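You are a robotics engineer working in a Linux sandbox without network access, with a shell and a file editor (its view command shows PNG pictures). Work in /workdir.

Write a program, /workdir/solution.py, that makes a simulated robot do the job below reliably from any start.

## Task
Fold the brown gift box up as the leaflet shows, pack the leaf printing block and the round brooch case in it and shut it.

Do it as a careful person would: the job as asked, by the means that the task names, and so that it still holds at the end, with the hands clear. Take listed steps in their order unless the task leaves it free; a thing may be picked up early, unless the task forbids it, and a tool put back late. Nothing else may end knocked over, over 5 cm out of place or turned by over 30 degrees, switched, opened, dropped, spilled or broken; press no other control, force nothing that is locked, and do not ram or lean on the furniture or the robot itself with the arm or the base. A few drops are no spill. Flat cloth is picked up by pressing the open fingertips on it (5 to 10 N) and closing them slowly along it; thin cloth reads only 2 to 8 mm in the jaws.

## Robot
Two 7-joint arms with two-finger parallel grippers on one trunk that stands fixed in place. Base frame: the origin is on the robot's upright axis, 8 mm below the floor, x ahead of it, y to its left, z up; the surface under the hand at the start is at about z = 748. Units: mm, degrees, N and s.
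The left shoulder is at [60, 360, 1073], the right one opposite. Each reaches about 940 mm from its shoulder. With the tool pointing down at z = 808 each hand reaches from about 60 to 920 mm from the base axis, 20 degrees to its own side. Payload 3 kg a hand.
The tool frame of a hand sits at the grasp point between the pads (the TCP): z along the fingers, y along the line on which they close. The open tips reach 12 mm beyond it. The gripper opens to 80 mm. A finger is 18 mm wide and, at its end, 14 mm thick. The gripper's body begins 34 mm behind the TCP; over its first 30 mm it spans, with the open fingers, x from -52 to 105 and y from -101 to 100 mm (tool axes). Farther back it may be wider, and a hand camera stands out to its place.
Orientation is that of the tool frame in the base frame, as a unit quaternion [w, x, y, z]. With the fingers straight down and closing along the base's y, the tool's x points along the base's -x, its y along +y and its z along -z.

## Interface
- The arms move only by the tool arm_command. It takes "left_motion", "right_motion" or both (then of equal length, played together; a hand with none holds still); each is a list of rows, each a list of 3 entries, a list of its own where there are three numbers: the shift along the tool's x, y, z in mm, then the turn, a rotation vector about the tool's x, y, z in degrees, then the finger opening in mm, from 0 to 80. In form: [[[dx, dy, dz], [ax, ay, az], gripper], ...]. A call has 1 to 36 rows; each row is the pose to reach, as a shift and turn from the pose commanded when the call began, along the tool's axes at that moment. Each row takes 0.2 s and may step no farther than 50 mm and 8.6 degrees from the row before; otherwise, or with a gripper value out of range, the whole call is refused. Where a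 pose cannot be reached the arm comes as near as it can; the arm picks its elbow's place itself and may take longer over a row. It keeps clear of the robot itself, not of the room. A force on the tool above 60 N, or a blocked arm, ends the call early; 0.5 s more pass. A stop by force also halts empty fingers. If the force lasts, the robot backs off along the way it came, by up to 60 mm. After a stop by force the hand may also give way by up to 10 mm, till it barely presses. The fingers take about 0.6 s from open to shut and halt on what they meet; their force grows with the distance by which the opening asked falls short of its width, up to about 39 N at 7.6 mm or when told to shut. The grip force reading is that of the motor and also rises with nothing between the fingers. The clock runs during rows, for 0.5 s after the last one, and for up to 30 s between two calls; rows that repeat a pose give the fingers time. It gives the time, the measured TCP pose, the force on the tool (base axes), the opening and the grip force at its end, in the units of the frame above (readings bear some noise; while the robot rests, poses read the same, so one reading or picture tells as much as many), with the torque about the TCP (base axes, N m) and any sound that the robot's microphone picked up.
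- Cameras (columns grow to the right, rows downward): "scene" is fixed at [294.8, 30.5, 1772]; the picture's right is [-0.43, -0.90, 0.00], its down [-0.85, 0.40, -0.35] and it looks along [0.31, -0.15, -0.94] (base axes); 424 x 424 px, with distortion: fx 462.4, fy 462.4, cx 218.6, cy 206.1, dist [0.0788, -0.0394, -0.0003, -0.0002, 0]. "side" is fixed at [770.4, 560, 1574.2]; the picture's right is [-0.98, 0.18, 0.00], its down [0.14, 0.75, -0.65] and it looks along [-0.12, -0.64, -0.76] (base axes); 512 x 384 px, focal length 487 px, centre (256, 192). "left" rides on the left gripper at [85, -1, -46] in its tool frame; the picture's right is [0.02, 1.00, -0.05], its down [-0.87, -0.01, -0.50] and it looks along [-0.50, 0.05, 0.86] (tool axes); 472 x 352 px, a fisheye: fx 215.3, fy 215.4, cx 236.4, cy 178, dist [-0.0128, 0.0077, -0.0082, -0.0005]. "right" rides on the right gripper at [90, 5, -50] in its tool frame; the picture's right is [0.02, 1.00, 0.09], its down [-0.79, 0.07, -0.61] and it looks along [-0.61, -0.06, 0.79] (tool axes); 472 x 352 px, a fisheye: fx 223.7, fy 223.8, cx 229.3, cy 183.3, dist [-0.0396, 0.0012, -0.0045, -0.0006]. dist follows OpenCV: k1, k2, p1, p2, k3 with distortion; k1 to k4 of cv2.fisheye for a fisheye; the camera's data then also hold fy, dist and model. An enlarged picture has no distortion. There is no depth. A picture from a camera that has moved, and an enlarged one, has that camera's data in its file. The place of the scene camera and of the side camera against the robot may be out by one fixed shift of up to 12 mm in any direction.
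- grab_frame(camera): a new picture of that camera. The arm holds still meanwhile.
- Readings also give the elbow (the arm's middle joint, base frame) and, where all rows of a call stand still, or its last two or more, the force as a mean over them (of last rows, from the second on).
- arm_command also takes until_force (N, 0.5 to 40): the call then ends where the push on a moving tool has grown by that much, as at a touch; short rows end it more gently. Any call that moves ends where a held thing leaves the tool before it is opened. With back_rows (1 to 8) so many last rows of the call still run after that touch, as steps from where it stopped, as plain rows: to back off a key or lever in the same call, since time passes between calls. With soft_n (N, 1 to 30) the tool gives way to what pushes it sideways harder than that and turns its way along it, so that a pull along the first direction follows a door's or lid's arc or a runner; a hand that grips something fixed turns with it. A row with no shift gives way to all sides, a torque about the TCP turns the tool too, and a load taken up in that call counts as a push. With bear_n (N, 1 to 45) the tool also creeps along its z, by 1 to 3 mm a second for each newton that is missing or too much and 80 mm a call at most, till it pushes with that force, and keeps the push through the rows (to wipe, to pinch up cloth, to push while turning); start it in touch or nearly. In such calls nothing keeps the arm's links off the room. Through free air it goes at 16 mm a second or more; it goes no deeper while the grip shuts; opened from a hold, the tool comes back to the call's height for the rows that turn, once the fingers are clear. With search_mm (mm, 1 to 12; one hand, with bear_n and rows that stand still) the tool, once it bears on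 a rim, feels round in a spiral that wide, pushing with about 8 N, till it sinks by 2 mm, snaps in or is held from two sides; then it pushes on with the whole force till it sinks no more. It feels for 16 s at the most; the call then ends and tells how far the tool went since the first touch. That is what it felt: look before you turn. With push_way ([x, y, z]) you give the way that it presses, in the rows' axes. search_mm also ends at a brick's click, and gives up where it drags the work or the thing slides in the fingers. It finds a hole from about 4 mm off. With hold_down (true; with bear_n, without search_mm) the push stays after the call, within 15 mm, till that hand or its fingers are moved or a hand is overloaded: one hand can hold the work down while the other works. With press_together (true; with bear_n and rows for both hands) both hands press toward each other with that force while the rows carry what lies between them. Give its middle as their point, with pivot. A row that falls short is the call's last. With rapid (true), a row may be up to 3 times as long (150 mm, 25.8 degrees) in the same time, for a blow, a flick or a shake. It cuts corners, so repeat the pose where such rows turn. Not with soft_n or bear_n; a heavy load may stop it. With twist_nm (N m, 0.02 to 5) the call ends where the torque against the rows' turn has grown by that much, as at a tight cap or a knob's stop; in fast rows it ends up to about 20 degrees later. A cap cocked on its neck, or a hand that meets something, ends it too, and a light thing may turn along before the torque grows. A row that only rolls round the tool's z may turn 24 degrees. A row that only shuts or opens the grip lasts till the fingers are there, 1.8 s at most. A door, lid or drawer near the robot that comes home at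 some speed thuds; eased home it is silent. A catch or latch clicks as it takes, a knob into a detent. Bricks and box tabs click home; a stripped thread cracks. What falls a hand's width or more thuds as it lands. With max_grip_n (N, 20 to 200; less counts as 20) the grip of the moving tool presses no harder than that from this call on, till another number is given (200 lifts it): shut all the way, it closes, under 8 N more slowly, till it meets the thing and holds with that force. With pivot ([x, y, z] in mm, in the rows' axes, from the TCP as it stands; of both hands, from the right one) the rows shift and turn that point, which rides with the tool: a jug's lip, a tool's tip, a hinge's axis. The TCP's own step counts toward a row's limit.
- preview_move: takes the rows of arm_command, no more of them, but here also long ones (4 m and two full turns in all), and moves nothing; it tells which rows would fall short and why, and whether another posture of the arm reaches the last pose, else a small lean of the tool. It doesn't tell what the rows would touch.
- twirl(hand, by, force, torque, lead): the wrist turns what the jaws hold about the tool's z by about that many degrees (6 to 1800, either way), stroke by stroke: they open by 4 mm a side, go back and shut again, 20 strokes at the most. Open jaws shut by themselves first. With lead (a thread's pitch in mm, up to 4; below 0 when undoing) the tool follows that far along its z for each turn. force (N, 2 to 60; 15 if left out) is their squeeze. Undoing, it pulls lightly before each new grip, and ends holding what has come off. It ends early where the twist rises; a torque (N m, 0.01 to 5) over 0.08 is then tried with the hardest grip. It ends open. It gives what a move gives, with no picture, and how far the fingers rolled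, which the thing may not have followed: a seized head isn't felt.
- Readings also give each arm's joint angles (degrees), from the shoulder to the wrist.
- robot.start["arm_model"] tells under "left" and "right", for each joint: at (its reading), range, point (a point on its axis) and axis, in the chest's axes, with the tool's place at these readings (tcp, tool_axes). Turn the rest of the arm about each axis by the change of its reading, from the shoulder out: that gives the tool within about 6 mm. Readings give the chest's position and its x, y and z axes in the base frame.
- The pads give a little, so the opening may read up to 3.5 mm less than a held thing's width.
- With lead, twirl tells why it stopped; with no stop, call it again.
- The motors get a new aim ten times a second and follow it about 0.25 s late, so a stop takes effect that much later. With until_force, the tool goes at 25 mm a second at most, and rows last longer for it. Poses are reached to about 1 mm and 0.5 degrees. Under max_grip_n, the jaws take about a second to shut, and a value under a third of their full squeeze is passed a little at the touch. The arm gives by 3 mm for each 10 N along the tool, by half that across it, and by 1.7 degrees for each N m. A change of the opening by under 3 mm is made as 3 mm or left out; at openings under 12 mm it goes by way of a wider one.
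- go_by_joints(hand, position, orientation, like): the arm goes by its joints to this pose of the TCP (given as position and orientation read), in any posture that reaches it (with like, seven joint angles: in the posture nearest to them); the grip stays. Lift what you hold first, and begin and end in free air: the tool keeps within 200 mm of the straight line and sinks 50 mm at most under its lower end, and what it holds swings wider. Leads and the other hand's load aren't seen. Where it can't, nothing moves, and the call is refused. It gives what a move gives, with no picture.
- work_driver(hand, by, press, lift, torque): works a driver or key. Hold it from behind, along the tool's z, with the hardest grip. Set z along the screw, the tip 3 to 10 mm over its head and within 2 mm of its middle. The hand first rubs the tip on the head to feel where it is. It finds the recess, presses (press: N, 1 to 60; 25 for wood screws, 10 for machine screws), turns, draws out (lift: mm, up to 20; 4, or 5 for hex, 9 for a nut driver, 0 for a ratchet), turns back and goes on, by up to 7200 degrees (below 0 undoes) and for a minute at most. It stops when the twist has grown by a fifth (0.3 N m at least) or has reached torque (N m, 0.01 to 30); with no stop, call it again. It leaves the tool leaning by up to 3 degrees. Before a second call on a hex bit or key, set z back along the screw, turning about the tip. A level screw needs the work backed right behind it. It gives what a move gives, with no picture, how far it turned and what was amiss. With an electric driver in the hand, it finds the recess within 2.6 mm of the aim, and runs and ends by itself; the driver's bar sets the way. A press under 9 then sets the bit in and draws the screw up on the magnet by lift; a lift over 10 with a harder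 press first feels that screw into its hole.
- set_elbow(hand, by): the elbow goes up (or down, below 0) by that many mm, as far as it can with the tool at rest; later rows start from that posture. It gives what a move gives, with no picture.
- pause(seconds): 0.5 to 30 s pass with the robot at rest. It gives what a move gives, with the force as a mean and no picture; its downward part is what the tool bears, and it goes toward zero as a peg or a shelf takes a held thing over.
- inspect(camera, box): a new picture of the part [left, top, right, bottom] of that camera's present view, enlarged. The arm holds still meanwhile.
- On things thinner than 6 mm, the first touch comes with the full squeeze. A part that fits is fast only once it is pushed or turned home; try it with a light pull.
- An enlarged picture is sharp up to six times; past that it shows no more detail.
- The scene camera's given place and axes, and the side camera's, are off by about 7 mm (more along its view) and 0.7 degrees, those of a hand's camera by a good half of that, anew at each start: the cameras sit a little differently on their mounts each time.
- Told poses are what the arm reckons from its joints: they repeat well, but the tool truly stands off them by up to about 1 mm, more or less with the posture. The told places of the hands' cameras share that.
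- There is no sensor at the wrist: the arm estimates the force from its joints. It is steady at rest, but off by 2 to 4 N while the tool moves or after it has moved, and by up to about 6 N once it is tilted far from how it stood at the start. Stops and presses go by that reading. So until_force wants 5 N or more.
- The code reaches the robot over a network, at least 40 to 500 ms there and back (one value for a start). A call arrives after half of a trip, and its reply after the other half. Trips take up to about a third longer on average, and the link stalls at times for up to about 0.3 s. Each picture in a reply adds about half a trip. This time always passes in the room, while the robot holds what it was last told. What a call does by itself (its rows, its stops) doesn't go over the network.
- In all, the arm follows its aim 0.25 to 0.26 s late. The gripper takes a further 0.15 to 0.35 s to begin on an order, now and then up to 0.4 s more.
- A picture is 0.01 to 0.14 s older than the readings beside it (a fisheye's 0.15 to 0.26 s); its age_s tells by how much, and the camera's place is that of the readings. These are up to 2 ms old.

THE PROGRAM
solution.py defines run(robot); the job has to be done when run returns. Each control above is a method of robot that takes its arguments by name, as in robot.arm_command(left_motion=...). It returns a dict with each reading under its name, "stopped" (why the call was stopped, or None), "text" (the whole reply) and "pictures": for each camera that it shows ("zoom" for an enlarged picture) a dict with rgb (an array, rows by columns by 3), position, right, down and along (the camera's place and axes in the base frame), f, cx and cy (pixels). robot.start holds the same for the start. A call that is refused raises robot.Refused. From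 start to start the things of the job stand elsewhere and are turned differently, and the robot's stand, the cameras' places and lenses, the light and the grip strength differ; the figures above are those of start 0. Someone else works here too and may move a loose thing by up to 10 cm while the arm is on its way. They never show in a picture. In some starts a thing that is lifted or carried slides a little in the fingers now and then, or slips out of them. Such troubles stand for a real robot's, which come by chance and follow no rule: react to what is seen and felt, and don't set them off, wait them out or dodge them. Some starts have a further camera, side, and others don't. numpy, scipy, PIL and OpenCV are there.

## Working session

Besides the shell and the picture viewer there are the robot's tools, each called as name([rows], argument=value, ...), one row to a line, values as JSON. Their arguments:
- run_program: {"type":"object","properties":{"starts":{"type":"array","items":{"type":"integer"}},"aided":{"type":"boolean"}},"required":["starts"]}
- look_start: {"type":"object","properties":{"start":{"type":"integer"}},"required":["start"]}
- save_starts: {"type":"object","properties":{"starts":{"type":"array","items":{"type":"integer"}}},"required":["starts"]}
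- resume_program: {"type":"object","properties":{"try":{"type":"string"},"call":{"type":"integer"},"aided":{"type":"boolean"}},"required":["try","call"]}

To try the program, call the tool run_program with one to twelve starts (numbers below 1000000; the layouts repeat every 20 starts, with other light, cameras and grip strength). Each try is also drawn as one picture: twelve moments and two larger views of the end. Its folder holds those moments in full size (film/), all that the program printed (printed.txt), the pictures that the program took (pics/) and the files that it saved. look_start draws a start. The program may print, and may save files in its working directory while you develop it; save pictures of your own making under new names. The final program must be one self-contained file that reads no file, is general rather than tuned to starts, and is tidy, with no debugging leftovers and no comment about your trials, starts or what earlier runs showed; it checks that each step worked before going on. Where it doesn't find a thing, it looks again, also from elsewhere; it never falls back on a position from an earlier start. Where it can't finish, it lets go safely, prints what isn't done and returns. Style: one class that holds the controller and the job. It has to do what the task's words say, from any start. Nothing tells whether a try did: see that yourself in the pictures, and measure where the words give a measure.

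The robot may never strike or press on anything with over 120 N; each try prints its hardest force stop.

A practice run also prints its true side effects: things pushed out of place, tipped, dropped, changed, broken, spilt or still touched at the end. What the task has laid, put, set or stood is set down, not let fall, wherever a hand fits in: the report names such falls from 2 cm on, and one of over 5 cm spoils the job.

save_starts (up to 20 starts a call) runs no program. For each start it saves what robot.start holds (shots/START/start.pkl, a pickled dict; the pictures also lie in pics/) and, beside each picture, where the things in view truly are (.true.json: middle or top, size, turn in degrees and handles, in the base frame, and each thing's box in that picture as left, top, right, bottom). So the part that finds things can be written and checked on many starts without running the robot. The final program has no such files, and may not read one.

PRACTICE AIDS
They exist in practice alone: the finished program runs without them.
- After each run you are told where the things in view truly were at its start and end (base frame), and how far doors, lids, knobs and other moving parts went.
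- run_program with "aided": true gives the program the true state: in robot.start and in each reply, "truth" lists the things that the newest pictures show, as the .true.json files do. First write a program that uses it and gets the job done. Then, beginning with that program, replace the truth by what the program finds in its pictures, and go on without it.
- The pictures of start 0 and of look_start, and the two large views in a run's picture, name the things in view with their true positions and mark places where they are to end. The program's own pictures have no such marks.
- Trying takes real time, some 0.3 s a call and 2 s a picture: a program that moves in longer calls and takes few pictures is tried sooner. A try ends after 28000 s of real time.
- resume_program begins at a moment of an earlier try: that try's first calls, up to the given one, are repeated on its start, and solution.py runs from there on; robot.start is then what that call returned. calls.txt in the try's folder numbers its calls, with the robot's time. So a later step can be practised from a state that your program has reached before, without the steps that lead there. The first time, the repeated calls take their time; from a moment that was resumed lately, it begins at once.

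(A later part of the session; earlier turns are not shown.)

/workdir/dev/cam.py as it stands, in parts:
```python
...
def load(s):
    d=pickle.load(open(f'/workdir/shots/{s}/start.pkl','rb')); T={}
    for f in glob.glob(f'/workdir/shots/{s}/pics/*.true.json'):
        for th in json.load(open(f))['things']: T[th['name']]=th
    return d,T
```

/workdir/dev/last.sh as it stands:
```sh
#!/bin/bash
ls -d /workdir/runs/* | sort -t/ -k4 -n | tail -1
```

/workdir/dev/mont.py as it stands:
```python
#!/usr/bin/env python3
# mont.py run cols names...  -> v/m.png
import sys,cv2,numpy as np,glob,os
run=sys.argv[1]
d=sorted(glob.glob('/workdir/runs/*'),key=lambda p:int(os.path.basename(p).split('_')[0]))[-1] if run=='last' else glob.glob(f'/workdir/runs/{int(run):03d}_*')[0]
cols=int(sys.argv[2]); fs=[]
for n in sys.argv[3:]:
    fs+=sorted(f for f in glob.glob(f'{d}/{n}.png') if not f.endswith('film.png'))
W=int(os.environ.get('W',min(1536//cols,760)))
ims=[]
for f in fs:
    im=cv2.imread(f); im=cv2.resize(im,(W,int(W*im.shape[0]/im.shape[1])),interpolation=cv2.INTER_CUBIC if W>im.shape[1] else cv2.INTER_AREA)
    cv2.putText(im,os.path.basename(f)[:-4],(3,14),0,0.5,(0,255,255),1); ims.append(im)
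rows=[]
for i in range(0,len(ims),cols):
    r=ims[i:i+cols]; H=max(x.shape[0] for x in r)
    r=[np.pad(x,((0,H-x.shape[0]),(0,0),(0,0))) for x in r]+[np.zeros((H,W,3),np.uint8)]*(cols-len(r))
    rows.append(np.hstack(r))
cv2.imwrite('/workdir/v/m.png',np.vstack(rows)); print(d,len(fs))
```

resume_program(try="014_start4", call=20, aided=true)

```text
start 4: the program crashed; ended at 83 s after 3 calls; force stops 0; side effects: gift box inner is still touched; gift box left back ear is still touched; picture: runs/015_start4/film.png
truly, at the start (base frame, mm): brown gift box middle [436.0, -230.0, 736.0], turned -172.0 degrees; leaf printing block middle [464.0, 168.0, 755.0], turned -127.0 degrees; brown gift box inside top [436.0, -232.0, 737.0], turned -172.0 degrees; round brooch case middle [418.0, 233.0, 755.0], turned 130.0 degrees; brown gift box left side middle [536.0, -216.0, 736.0], turned to -0.0 degrees (shut 90.0, open 0.0); brown gift box left back ear middle [551.0, -320.0, 736.0], turned to 0.0 degrees (shut 90.0, open 0.0); gift box leaflet middle [773.0, -202.0, 867.0], turned -98.0 degrees; brown gift box back wall middle [451.0, -335.0, 736.0], turned to -0.0 degrees (shut 90.0, open 0.0); brown gift box left front ear middle [520.0, -109.0, 736.0], turned to -0.0 degrees (shut 90.0, open 0.0); goods board middle [431.0, 209.0, 741.0], turned -151.0 degrees; brown gift box front wall middle [420.0, -125.0, 736.0], turned to -0.0 degrees (shut 90.0, open 0.0); brown gift box left lid wing middle [556.0, -425.0, 736.0], turned to 0.0 degrees (shut 90.0, open 0.0); brown gift box wall top middle [416.0, -98.0, 736.0], turned to -0.0 degrees (shut 90.0, open 0.0); brown gift box right side middle [336.0, -245.0, 736.0], turned to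 -0.0 degrees (shut 90.0, open 0.0); brown gift box lid middle [466.0, -435.0, 736.0], turned to 0.0 degrees (shut 90.0, open 0.0); brown gift box right back ear middle [351.0, -350.0, 736.0], turned to 0.0 degrees (shut 90.0, open 0.0)
truly, at the end (base frame, mm): brown gift box middle [436.0, -231.0, 736.0], turned -172.0 degrees; leaf printing block middle [464.0, 168.0, 755.0], turned -127.0 degrees; brown gift box inside top [436.0, -233.0, 738.0], turned -172.0 degrees; round brooch case middle [418.0, 233.0, 755.0], turned 130.0 degrees; brown gift box inner wall middle [413.0, -71.0, 736.0], turned to 0.1 degrees (shut 90.0, open 0.0); brown gift box left back ear middle [512.0, -322.0, 761.0], turned to 34.4 degrees (shut 90.0, open 0.0); brown gift box wall top middle [417.0, -98.0, 736.0], turned to -0.1 degrees (shut 90.0, open 0.0); brown gift box front wall middle [421.0, -126.0, 736.0], turned to -0.0 degrees (shut 90.0, open 0.0); brown gift box back wall middle [451.0, -336.0, 736.0], turned to -0.0 degrees (shut 90.0, open 0.0); brown gift box left front ear middle [498.0, -114.0, 761.0], turned to -0.0 degrees (shut 90.0, open 0.0); brown gift box right front ear middle [340.0, -137.0, 760.0], turned to 0.0 degrees (shut 90.0, open 0.0); brown gift box left lid wing middle [556.0, -426.0, 736.0], turned to 0.0 degrees (shut 90.0, open 0.0); brown gift box left side middle [513.0, -220.0, 761.0], turned to 86.2 degrees (shut 90.0, open 0.0); brown gift box lid middle [466.0, -436.0, 736.0], turned to 0.0 degrees (shut 90.0, open 0.0); brown gift box right back ear middle [371.0, -348.0, 760.0], turned to 0.0 degrees (shut 90.0, open 0.0); brown gift box right side middle [356.0, -243.0, 760.0], turned to 79.5 degrees (shut 90.0, open 0.0)
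truly, parts that move: brown gift box left side turns from 90 (shut) to 0 (open) degrees: -0 at the start, -0 to 134 on the way, 86.2 at the end; brown gift box left back ear turns from 90 (shut) to 0 (open) degrees: 0 at the start, 0 to 34.4 on the way, 34.4 at the end; brown gift box back wall turns from 90 (shut) to 0 (open) degrees: -0 at the start, -0 to -0 on the way, -0 at the end; brown gift box left front ear turns from 90 (shut) to 0 (open) degrees: -0 at the start, -0 to -0 on the way, -0 at the end; brown gift box front wall turns from 90 (shut) to 0 (open) degrees: -0 at the start, -0 to -0 on the way, -0 at the end; brown gift box left lid wing turns from 90 (shut) to 0 (open) degrees: 0 at the start, 0 to 0 on the way, 0 at the end; brown gift box wall top turns from 90 (shut) to 0 (open) degrees: -0 at the start, -0.2 to -0 on the way, -0.1 at the end; brown gift box right side turns from 90 (shut) to 0 (open) degrees: -0 at the start, -0 to 133.9 on the way, 79.5 at the end
22 in 81s [  78.1 -119.6   44.7] F[1.2 0.  1. ] w12.9 Ls=79 Rs=80 Lbe=5 [436,-231,736,-172,t0]
Traceback (most recent call last):
  File "solution.py", line 170, in run
    for side in (1,-1): j.ear('right',side); j.look()
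                        ~~~~~^^^^^^^^^^^^^^
  File "solution.py", line 160, in ear
    s.path(h,[K(a,5) for a in np.linspace(5,top,20)],w=8.5); s.log('turned',h)
    ~~~~~~^^^^^^^^^^^^^^^^^^^^^^^^^^^^^^^^^^^^^^^^^^^^^^^^^
  File "solution.py", line 58, in path
    def path(s,h,keys,v=30,w=6,**kw): return s.send({h:s.interp(h,keys,v,w)},**kw)
                                             ~~~~~~^^^^^^^^^^^^^^^^^^^^^^^^^^^^^^^
  File "solution.py", line 167, in send
    r=super().send(*a,**k); s.save(); return r
  File "solution.py", line 41, in send
    if not kw: raise SystemError(f"{s.n} {h} {r['stopped']} {s.pos(h)-s.p[h]} {ang(q2R(r[h+'_orientation']),s.R[h]):.1f} {s.extra()}")
               ^^^^^^^^^^^^^^^^^^^^^^^^^^^^^^^^^^^^^^^^^^^^^^^^^^^^^^^^^^^^^^^^^^^^^^^^^^^^^^^^^^^^^^^^^^^^^^^^^^^^^^^^^^^^^^^^^^^^^^^
SystemError: 23 right stopped in row 5 (right hand): the held thing left the tool; the commanded pose is now the measured one [  8.4 -69.4   0.8] 116.3 stopped in row 5 (right hand): the held thing left the tool; the commanded pose is now the measured one
```

```bash
cd /workdir; tail -3 $(dev/last.sh)/calls.txt; W=600 dev/mont.py last 2 a 'film/11*'
```

```text
21 79.0 s arm_command
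22 80.9 s arm_command
23 83.2 s arm_command
/workdir/runs/015_start4 1
```

View /workdir/v/m.png

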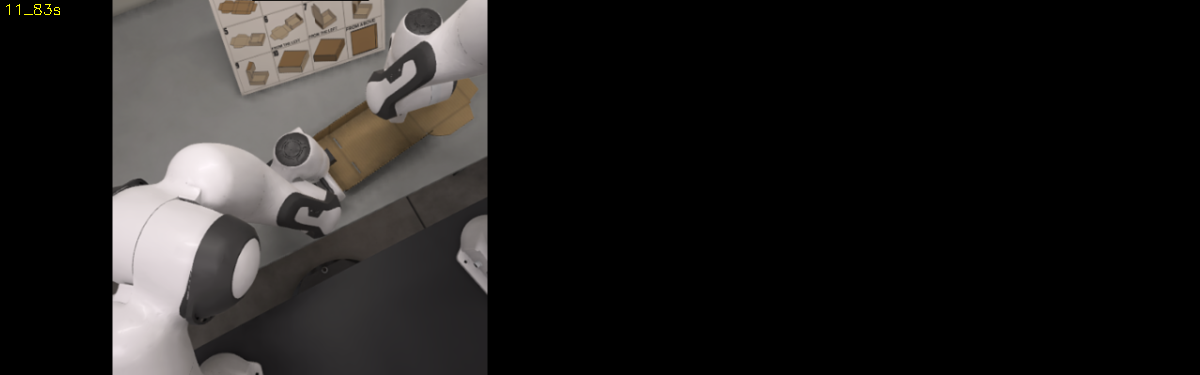

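```bash
cd /workdir && ls . dev runs && cat dev/lib.py && cat dev/job.py && cat dev/e5.py
```

```text
.:
dev
pics
runs
shots
solution.py
start0
v

dev:
cam.py
e1.py
e2.py
e3.py
e4.py
e5.py
job.py
last.sh
lib.py
mont.py

runs:
003_start8
004_start0
005_start0
006_start0
007_start0
008_start4
009_start4
010_start4
011_start4
012_start4
013_start4
014_start4
015_start4
import numpy as np, cv2, json, pickle, time
from scipy.spatial.transform import Rotation as Rot
np.set_printoptions(precision=1, suppress=True, linewidth=200)
A=lambda *a: np.array(a,float)
def rot(axis,deg):
    axis=np.asarray(axis,float); return Rot.from_rotvec(axis/np.linalg.norm(axis)*np.radians(deg)).as_matrix()
X,Y,Z=np.eye(3)
DOWN=np.diag([-1.,1,-1])
def q2R(q): return Rot.from_quat([q[1],q[2],q[3],q[0]]).as_matrix()
def ang(Ra,Rb): return np.degrees(Rot.from_matrix(Ra.T@Rb).magnitude())
HANDS=('left','right')
class Ctl:
    def __init__(s,robot):
        s.robot=robot; s.r=robot.start; s.T={}; s.n=0
        s.p={};s.R={};s.g={}
        for h in HANDS:
            s.sync(h); s.g[h]=float(np.clip(s.r[h+'_width'],0,80))
            if s.r[h+'_finger_force']>5 or s.g[h]<1: s.g[h]=0.
        s.note(s.r)
    def note(s,r):
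        if 'left_position' in r: s.r=r
        for t in r.get('truth') or []: s.T[t['name'].replace('brown gift box ','')]=t
        s.fresh=[t['name'].replace('brown gift box ','') for t in r.get('truth') or []]
        return r
    def sync(s,h):
        s.p[h]=np.array(s.r[h+'_position'],float); s.R[h]=q2R(s.r[h+'_orientation'])
    def pos(s,h): return np.array(s.r[h+'_position'],float)
    def F(s,h): return np.array(s.r[h+'_wrist_force'],float)
    def send(s,paths,**kw):
        n=max(len(v) for v in paths.values())
        for i in range(0,n,36):
            a={}
            for h,P in paths.items():
                P=(P+[P[-1]]*(n-len(P)))[i:i+36]
                a[h+'_motion']=[[ (s.R[h].T@(p-s.p[h])).round(3).tolist(), np.degrees(Rot.from_matrix(s.R[h].T@R).as_rotvec()).round(3).tolist(), float(g)] for p,R,g in P]
                s.p[h],s.R[h],s.g[h]=P[-1]
            r=s.note(s.robot.arm_command(**a,**kw)); s.n+=1
            bad=False
            for h in paths:
                if r['stopped'] or np.linalg.norm(s.pos(h)-s.p[h])>20 or ang(q2R(r[h+'_orientation']),s.R[h])>5:
                    if not kw: raise SystemError(f"{s.n} {h} {r['stopped']} {s.pos(h)-s.p[h]} {ang(q2R(r[h+'_orientation']),s.R[h]):.1f} {s.extra()}")
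                    s.sync(h); bad=True
            if s.extra(): print('  >>',s.n,s.extra())
            if bad: break
        return r
    def extra(s):
        return ' | '.join(l for l in s.r['text'].split('\n') if not l.startswith(('left_','right_','chest','time_s','left joints','right joints')) and 'as much as was asked' not in l)
    def interp(s,h,keys,v=30,w=6):
        p,R,g=s.p[h],s.R[h],s.g[h]; out=[]
        for k in keys:
            p1=p if k[0] is None else np.asarray(k[0],float); R1=R if len(k)<2 or k[1] is None else k[1]; g1=g if len(k)<3 or k[2] is None else k[2]
            rv=Rot.from_matrix(R.T@R1).as_rotvec()
            n=max(1,int(np.ceil(max(np.linalg.norm(p1-p)/v,np.degrees(np.linalg.norm(rv))/w))))
            for i in range(1,n+1): out.append((p+(p1-p)*i/n,R@Rot.from_rotvec(rv*i/n).as_matrix(),g1))
            p,R,g=p1,R1,g1
        return out
    def go(s,h,p=None,R=None,g=None,v=30,w=6,**kw): return s.send({h:s.interp(h,[(p,R,g)],v,w)},**kw)
    def path(s,h,keys,v=30,w=6,**kw): return s.send({h:s.interp(h,keys,v,w)},**kw)
    def pic(s,cam,name=None,box=None):
        r=s.robot.grab_frame(camera=cam) if box is None else s.robot.inspect(camera=cam,box=[int(b) for b in box])
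        s.note(r); s.n+=1
        p=r['pictures'][cam if box is None else 'zoom']
        if name: cv2.imwrite(name+'.png',p['rgb'][:,:,::-1])
        return p
    def zoom(s,cam,pt,rad,name):
        c=CAMS[cam]; d=np.asarray(pt)-c['position']; z=d@c['along']
        u=c['cx']+c['f']*(d@c['right'])/z; v=c['cy']+c['f']*(d@c['down'])/z; r=rad*c['f']/z
        H,W=c['rgb'].shape[:2]
        return s.pic(cam,name,[max(0,u-r*W/H),max(0,v-r),min(W,u+r*W/H),min(H,v+r)])
    def angles(s):
        b=s.T['brown gift box']
        return f"box {b['centre']} {b['yaw']} t{b['tilt']} "+' '.join(f"{k.replace('left ','L').replace('right ','R')}={s.T[k]['now']:.0f}" for k in sorted(s.fresh) if 'now' in s.T[k])
    def st(s,h,tag=''):
        print(s.n,tag,h,'t',s.r['time_s'],'pos',s.pos(h),'err',s.pos(h)-s.p[h],'F',s.F(h),'w',s.r[h+'_width'],s.r[h+'_finger_force'])
CAMS={}
def boxframe(c):
    b=c.T['brown gift box']; Rb=rot(Z,b['yaw']-180); o=A(b['centre'][0],b['centre'][1],b['foot_top_z'][0])
    return o,Rb
def now(c,k): return c.T[k]['now'] if k in c.fresh else None
def bx(c): b=c.T['brown gift box']; return (b['centre'],b['yaw'],b['tilt'])
sind=lambda a: np.sin(np.radians(a)); cosd=lambda a: np.cos(np.radians(a))
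TIP=12.3
OWN={'left':1,'right':-1}
def tool(yaw,lx=0,ly=0): return rot(Y,lx)@rot(X,-ly)@rot(Z,yaw)@DOWN
class Job(Ctl):
    def __init__(s,robot,z0=None,resume=None):
        super().__init__(robot); CAMS.update(robot.start['pictures'])
        s.z0=z0 or boxframe(s)[0][2]+.3; s.saved={}
        if resume:
            import glob; s.saved=pickle.load(open(glob.glob(f'/workdir/runs/{resume[0]:03d}_*/state.pkl')[0],'rb')); s.n=resume[1]
            s.p,s.R,s.g,s.z0=pickle.loads(s.saved[s.n])
        s.look()
    def look(s):
        s.o,s.Rb=boxframe(s); s.o[2]=s.z0
        P=[];Q=[]
        for k,q in (('front wall',(0,81.5)),('back wall',(0,-81.5)),('left side',(76.5,0)),('right side',(-76.5,0))):
            if k in s.fresh: P.append(s.T[k]['pivot'][:2]);Q.append(q)
        if len(P)>=3:
            P=np.array(P+[s.o[:2]]);Q=np.array(Q+[(0,0)]); p=(P-P.mean(0))@A(1,0)+1j*((P-P.mean(0))@A(0,1)); q=(Q-Q.mean(0))@A(1,0)+1j*((Q-Q.mean(0))@A(0,1))
            s.Rb=rot(Z,np.degrees(np.angle((p*q.conj()).sum()))); s.o[:2]=P.mean(0)-s.Rb[:2,:2]@Q.mean(0)
    def B(s,*p): return s.o+s.Rb@A(*p)
    def key(s,P,R,g,q=(0,0,TIP)): return (s.B(*(np.asarray(P,float)-R@A(*q))),s.Rb@R,g)
    def log(s,t,h=None):
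        print(s.n,t,f"{s.r['time_s']:.0f}s",'' if h is None else f"{s.Rb.T@(s.pos(h)-s.o)} F{s.Rb.T@s.F(h)} w{s.r[h+'_width']}",s.short())
    def short(s):
        b=s.T['brown gift box']; ab={'left side':'Ls','right side':'Rs','left front ear':'Lfe','right front ear':'Rfe','left back ear':'Lbe','right back ear':'Rbe','front wall':'fw','wall top':'wt','inner wall':'iw','back wall':'bw','lid':'lid','left lid wing':'Lw','right lid wing':'Rw','lid flap':'fl'}
        if not hasattr(s,'last'): s.last={}
        out=[]
        for k,a in ab.items():
            if k in s.fresh and abs(s.T[k]['now']-s.last.get(k,0))>=1: out.append(f"{a}={s.T[k]['now']:.0f}"); s.last[k]=s.T[k]['now']
        bb=f"[{b['centre'][0]:.0f},{b['centre'][1]:.0f},{b['centre'][2]:.0f},{b['yaw']:.0f},t{b['tilt']}]"
        if bb!=s.last.get('b'): out.append(bb); s.last['b']=bb
        return ' '.join(out)
    def up(s,h,z=110):
        p=s.p[h].copy(); p[2]=max(p[2],s.z0+z); return (p,)
    def travel(s,h,key,z=110,v=45):
        p=key[0].copy(); p[2]=max(p[2],s.z0+z)
        def split(R,p):
            zt=R[:,2]; ax=np.cross(-Z,zt); L=Rot.from_rotvec(ax/max(np.linalg.norm(ax),1e-9)*np.arccos(np.clip(-zt[2],-1,1)))
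            M=L.as_matrix().T@R@DOWN; yaw=np.degrees(np.arctan2(M[1,0],M[0,0]))
            mid=np.degrees(np.arctan2(p[1]-360*OWN[h],p[0]-60))-45*OWN[h]
            return L.as_rotvec(),(yaw-mid+180)%360-180+mid
        p0=s.up(h,z)[0]; l0,y0=split(s.R[h],p0); l1,y1=split(key[1],p)
        n=max(1,int(np.ceil(max(np.linalg.norm(p-p0)/v,np.hypot(y1-y0,np.degrees(np.linalg.norm(l1-l0)))/8.))))
        mids=[(p0+(p-p0)*t,Rot.from_rotvec(l0+(l1-l0)*t).as_matrix()@rot(Z,y0+(y1-y0)*t)@DOWN,key[2]) for t in np.arange(1,n+1)/n]
        rows=s.interp(h,[(p0,)]+mids+[(key[0]+A(0,0,8),),key],v,8.5)
        s.send({h:rows})
    def park(s,h): s.travel(h,s.key((0,OWN[h]*330,150),tool(-90*OWN[h],0,15*OWN[h]),s.g[h]))
    def hold(s,h,y,x=0,g=80,lean=15,press=12):
        R=tool(-90*OWN[h],0,lean*OWN[h]); q=(9,0,TIP)
        s.travel(h,s.key((x,y,8),R,g,q)); s.path(h,[s.key((x,y,3-press),R,g,q)],v=4)
    def lift_side(s,h,side,y):
        R=tool(-90*OWN[h],2.5*side,15*OWN[h]); q=(9,40*np.sign(R[0,1])*side,TIP)
        def K(a,pre,dz=0):
            r=49.5-pre
            return s.key((side*(76.5+r*cosd(a)+.9*sind(a)),y,1.5+r*sind(a)-.9*cosd(a)+dz),R,80,q)
        s.travel(h,K(0,-6,4)); s.path(h,[K(0,-6,-1),K(0,4.5,-1)],v=2.5); s.log('edge',h)
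        s.path(h,[K(a,4.5+a/55) for a in range(4,57,4)]); s.log('lifted',h)
        s.path(h,[K(50,-8),K(40,-15)],v=8); s.log('rest')
    def over_side(s,h,side,y,a0=24,top=136,hold=14):
        R=tool(-90*OWN[h],0,15*OWN[h]); g=40; q=(9,g/2*np.sign(R[0,1])*side,TIP)
        def K(a,pre=0,d=11):
            if a<=90: return s.key((side*(76.5+49.5*cosd(a)+1.5*sind(a)-pre),y,1.5+49.5*sind(a)-1.5*cosd(a)-d),R,g,q)
            r=49.5-d
            return s.key((side*(76.5+r*cosd(a)+1.5*sind(a)),y,1.5+r*sind(a)-1.5*cosd(a)),R,g,q)
        s.travel(h,K(a0,-8))
        s.path(h,[K(a,2*np.clip((90-a)/30,0,1)) for a in np.linspace(a0,top,18)]); s.log('over',h)
        s.note(s.robot.pause(seconds=hold)); s.n+=1
        s.path(h,[K(a) for a in np.linspace(top,65,6)]); s.log('rest')
    def roll_margin(s,h,p,yaw):
        az=np.degrees(np.arctan2(p[1]-360*OWN[h],p[0]-60)); yb=np.degrees(np.arctan2(s.Rb[1,0],s.Rb[0,0]))
        return 164-abs(OWN[h]*(yaw+yb-az)+45)
    def ear(s,h,side,top=150,hold=6):
        e=OWN[h]; sg=side*e; H=A(side*77.5,e*78.3,31)
        y0=max((-270,-90,90,270),key=lambda y:min(s.roll_margin(h,s.B(*H),y+sg*a) for a in (25,top+5)))
        def K(a,g,out=0):
            return s.key(H+rot(Z,sg*a)@A(side*out,e*41,0),tool(y0+sg*max(a+5,25)),g)
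        s.travel(h,K(0,36,5))
        s.path(h,[K(0,13,5)]*3+[K(0,13)]); s.log('in',h)
        s.path(h,[K(a,5) for a in np.linspace(5,top,20)],w=8.5); s.log('turned',h)
        s.wait(hold)
        s.path(h,[K(a,5) for a in np.linspace(top,85,9)]+[K(85,30)]*2,w=8.5); s.log('rest',h)
    def wait(s,t): s.note(s.robot.pause(seconds=t)); s.n+=1; s.save()
    def save(s):
        s.saved[s.n]=pickle.dumps((s.p,s.R,s.g,s.z0)); pickle.dump(s.saved,open('state.pkl','wb'))
    def send(s,*a,**k):
        r=super().send(*a,**k); s.save(); return r
def run(robot):
    j=Job(robot,734.3); j.n=20; j.p['left'][2]-=11
    for side in (1,-1): j.ear('right',side); j.look()
    j.hold('right',-170); j.look()
    for side in (1,-1): j.ear('left',side); j.look()
    j.park('left')
    j.log('end')
    j.pic('side','a',[100,50,400,300])
```

View /workdir/start0/pics/000_side.png

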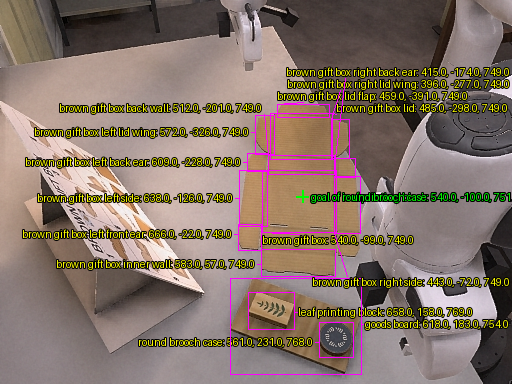

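```bash
cd /workdir && cat dev/cam.py dev/mont.py && cat runs/015_start4/printed.txt | tail -30 && cat runs/015_start4/calls.txt | tail -12 && ls v | head -50 && python3 -c "
import json
d=json.load(open('shots/4/pics/000_side.true.json'))
print(json.dumps(d)[:3500])"
```

```text
import numpy as np,cv2,pickle,json,glob
def project(c,P):
    d=np.asarray(P,float)-c['position']; x=d@c['right']; y=d@c['down']; z=d@c['along']
    m=c.get('model'); k=c.get('dist')
    if m=='fisheye':
        r=np.hypot(x,y)+1e-9; t=np.arctan2(r,z); s=t*(1+k[0]*t**2+k[1]*t**4+k[2]*t**6+k[3]*t**8)/r; a,b=x*s,y*s
    else:
        a,b=x/z,y/z
        if k is not None:
            r2=a*a+b*b; s=1+k[0]*r2+k[1]*r2**2+k[4]*r2**3
            a,b=a*s+2*k[2]*a*b+k[3]*(r2+2*a*a),b*s+k[2]*(r2+2*b*b)+2*k[3]*a*b
    return np.stack([c['cx']+c['f']*a,c['cy']+c.get('fy',c['f'])*b],-1)
def load(s):
    d=pickle.load(open(f'/workdir/shots/{s}/start.pkl','rb')); T={}
    for f in glob.glob(f'/workdir/shots/{s}/pics/*.true.json'):
        for th in json.load(open(f))['things']: T[th['name']]=th
    return d,T
#!/usr/bin/env python3
# mont.py run cols names...  -> v/m.png
import sys,cv2,numpy as np,glob,os
run=sys.argv[1]
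d=sorted(glob.glob('/workdir/runs/*'),key=lambda p:int(os.path.basename(p).split('_')[0]))[-1] if run=='last' else glob.glob(f'/workdir/runs/{int(run):03d}_*')[0]
cols=int(sys.argv[2]); fs=[]
for n in sys.argv[3:]:
    fs+=sorted(f for f in glob.glob(f'{d}/{n}.png') if not f.endswith('film.png'))
W=int(os.environ.get('W',min(1536//cols,760)))
ims=[]
for f in fs:
    im=cv2.imread(f); im=cv2.resize(im,(W,int(W*im.shape[0]/im.shape[1])),interpolation=cv2.INTER_CUBIC if W>im.shape[1] else cv2.INTER_AREA)
    cv2.putText(im,os.path.basename(f)[:-4],(3,14),0,0.5,(0,255,255),1); ims.append(im)
rows=[]
for i in range(0,len(ims),cols):
    r=ims[i:i+cols]; H=max(x.shape[0] for x in r)
    r=[np.pad(x,((0,H-x.shape[0]),(0,0),(0,0))) for x in r]+[np.zeros((H,W,3),np.uint8)]*(cols-len(r))
    rows.append(np.hstack(r))
cv2.imwrite('/workdir/v/m.png',np.vstack(rows)); print(d,len(fs))
22 in 81s [  78.1 -119.6   44.7] F[1.2 0.  1. ] w12.9 Ls=79 Rs=80 Lbe=5 [436,-231,736,-172,t0]
Traceback (most recent call last):
  File "solution.py", line 170, in run
    for side in (1,-1): j.ear('right',side); j.look()
                        ~~~~~^^^^^^^^^^^^^^
  File "solution.py", line 160, in ear
    s.path(h,[K(a,5) for a in np.linspace(5,top,20)],w=8.5); s.log('turned',h)
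    ~~~~~~^^^^^^^^^^^^^^^^^^^^^^^^^^^^^^^^^^^^^^^^^^^^^^^^^
  File "solution.py", line 58, in path
    def path(s,h,keys,v=30,w=6,**kw): return s.send({h:s.interp(h,keys,v,w)},**kw)
                                             ~~~~~~^^^^^^^^^^^^^^^^^^^^^^^^^^^^^^^
  File "solution.py", line 167, in send
    r=super().send(*a,**k); s.save(); return r
  File "solution.py", line 41, in send
    if not kw: raise SystemError(f"{s.n} {h} {r['stopped']} {s.pos(h)-s.p[h]} {ang(q2R(r[h+'_orientation']),s.R[h]):.1f} {s.extra()}")
               ^^^^^^^^^^^^^^^^^^^^^^^^^^^^^^^^^^^^^^^^^^^^^^^^^^^^^^^^^^^^^^^^^^^^^^^^^^^^^^^^^^^^^^^^^^^^^^^^^^^^^^^^^^^^^^^^^^^^^^^
SystemError: 23 right stopped in row 5 (right hand): the held thing left the tool; the commanded pose is now the measured one [  8.4 -69.4   0.8] 116.3 stopped in row 5 (right hand): the held thing left the tool; the commanded pose is now the measured one
12 30.0 s arm_command
13 32.1 s arm_command
14 36.4 s arm_command
15 51.1 s pause
16 52.9 s arm_command
17 55.6 s arm_command
18 59.9 s arm_command
19 74.6 s pause
20 76.6 s arm_command
21 79.0 s arm_command
22 80.9 s arm_command
23 83.2 s arm_command
all_a.png
all_b.png
blank.png
leaf.png
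m.png
{"time_s": 0.0, "things": [{"name": "brown gift box", "centre": [436.0, -230.0, 736.0], "size": [153.0, 163.0, 3.0], "yaw": -172.0, "tilt": 0, "foot_top_z": [734.0, 737.0], "box": [194, 168, 311, 261]}, {"name": "leaf printing block", "centre": [464.0, 168.0, 755.0], "size": [82.0, 50.0, 16.0], "yaw": -127.0, "tilt": 0, "foot_top_z": [747.0, 763.0], "box": [132, 82, 156, 112]}, {"name": "brown gift box inside", "top": [436.0, -232.0, 737.0], "size": [126.0, 126.0], "yaw": -172.0}, {"name": "round brooch case", "centre": [418.0, 233.0, 755.0], "size": [51.0, 51.0, 17.0], "yaw": 130.0, "tilt": 0, "foot_top_z": [747.0, 763.0], "box": [99, 82, 123, 102]}, {"name": "brown gift box left side", "centre": [536.0, -216.0, 736.0], "moves": "turns", "axis": [0.15, -0.99, 0.0], "pivot": [511.0, -219.0, 736.0], "now": -0.0, "shut_open": [90.0, 0.0], "box": [248, 155, 325, 206]}, {"name": "brown gift box left back ear", "centre": [551.0, -320.0, 736.0], "handles": [[544.0, -342.0, 736.0]], "moves": "turns", "axis": [-0.99, -0.15, 0.0], "pivot": [548.0, -293.0, 736.0], "now": 0.0, "shut_open": [90.0, 0.0], "box": [311, 192, 346, 221]}, {"name": "gift box leaflet", "centre": [773.0, -202.0, 867.0], "size": [420.0, 193.0, 265.0], "yaw": -98.0, "tilt": 0, "foot_top_z": [734.0, 1000.0], "box": [267, 0, 491, 202]}, {"name": "brown gift box back wall", "centre": [451.0, -335.0, 736.0], "moves": "turns", "axis": [-0.99, -0.15, 0.0], "pivot": [448.0, -311.0, 736.0], "now": -0.0, "shut_open": [90.0, 0.0], "box": [262, 207, 333, 276]}, {"name": "brown gift box left front ear", "centre": [520.0, -109.0, 736.0], "handles": [[507.0, -88.0, 736.0]], "moves": "turns", "axis": [0.99, 0.15, 0.0], "pivot": [525.0, -138.0, 736.0], "now": -0.0, "shut_open": [90.0, 0.0], "box": [227, 145, 262, 168]},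 {"name": "goods board", "centre": [431.0, 209.0, 741.0], "size": [122.0, 197.0, 12.0], "yaw": -151.0, "tilt": 0, "foot_top_z": [734.0, 747.0], "box": [71, 73, 173, 127]}, {"name": "brown gift box front wall", "centre": [420.0, -125.0, 736.0], "moves": "turns", "axis": [0.99, 0.15, 0.0], "pivot": [424.0, -150.0, 736.0], "now": -0.0, "shut_open": [90.0, 0.0], "box": [175, 156, 246, 214]}, {"name": "brown gift box left lid wing", "centre": [556.0, -425.0, 736.0], "handles": [[572.0, -434.0, 736.0]], "moves": "turns", "axis": [0.15, -0.99, 0.0], "pivot": [537.0, -425.0, 736.0], "now": 0.0, "shut_open": [90.0, 0.0], "box": [335, 220, 404, 263]}, {"name": "brown gift box wall top", "centre": [416.0, -98.0, 736.0], "moves": "turns", "axis": [0.99, 0.15, 0.0], "pivot": [417.0, -101.0, 736.0], "now": -0.0, "shut_open": [90.0, 0.0], "box": [175, 156, 227, 200]}, {"name": "brown gift box right side", "centre": [336.0, -245.0, 736.0], "moves": "turns", "axis": [-0.15, 0.99, 0.0], "pivot": [360.0, -241.0, 736.0], "now": -0.0, "shut_open": [90.0, 0.0], "box": [178, 215, 260, 278]}, {"name": "brown gift box lid", "centre": [466.0, -435.0, 736.0], "moves": "turns", "axis": [-0.99, -0.15, 0.0], "pivot": [455.0, -359.0, 736.0], "now": 0.0, "shut_open": [90.0, 0.0], "box": [286, 222, 405, 325]}, {"name": "brown gift box right back ear", "centre": [351.0, -350.0, 736.0], "handles": [[358.0, -370.0, 736.0]], "moves": "turns", "axis": [-0.99, -0.15, 0.0], "pivot": [346.0, -322.0, 736.0], "now": 0.0, "shut_open": [90.0, 0.0], "box": [244, 260, 285, 292]}]}
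```

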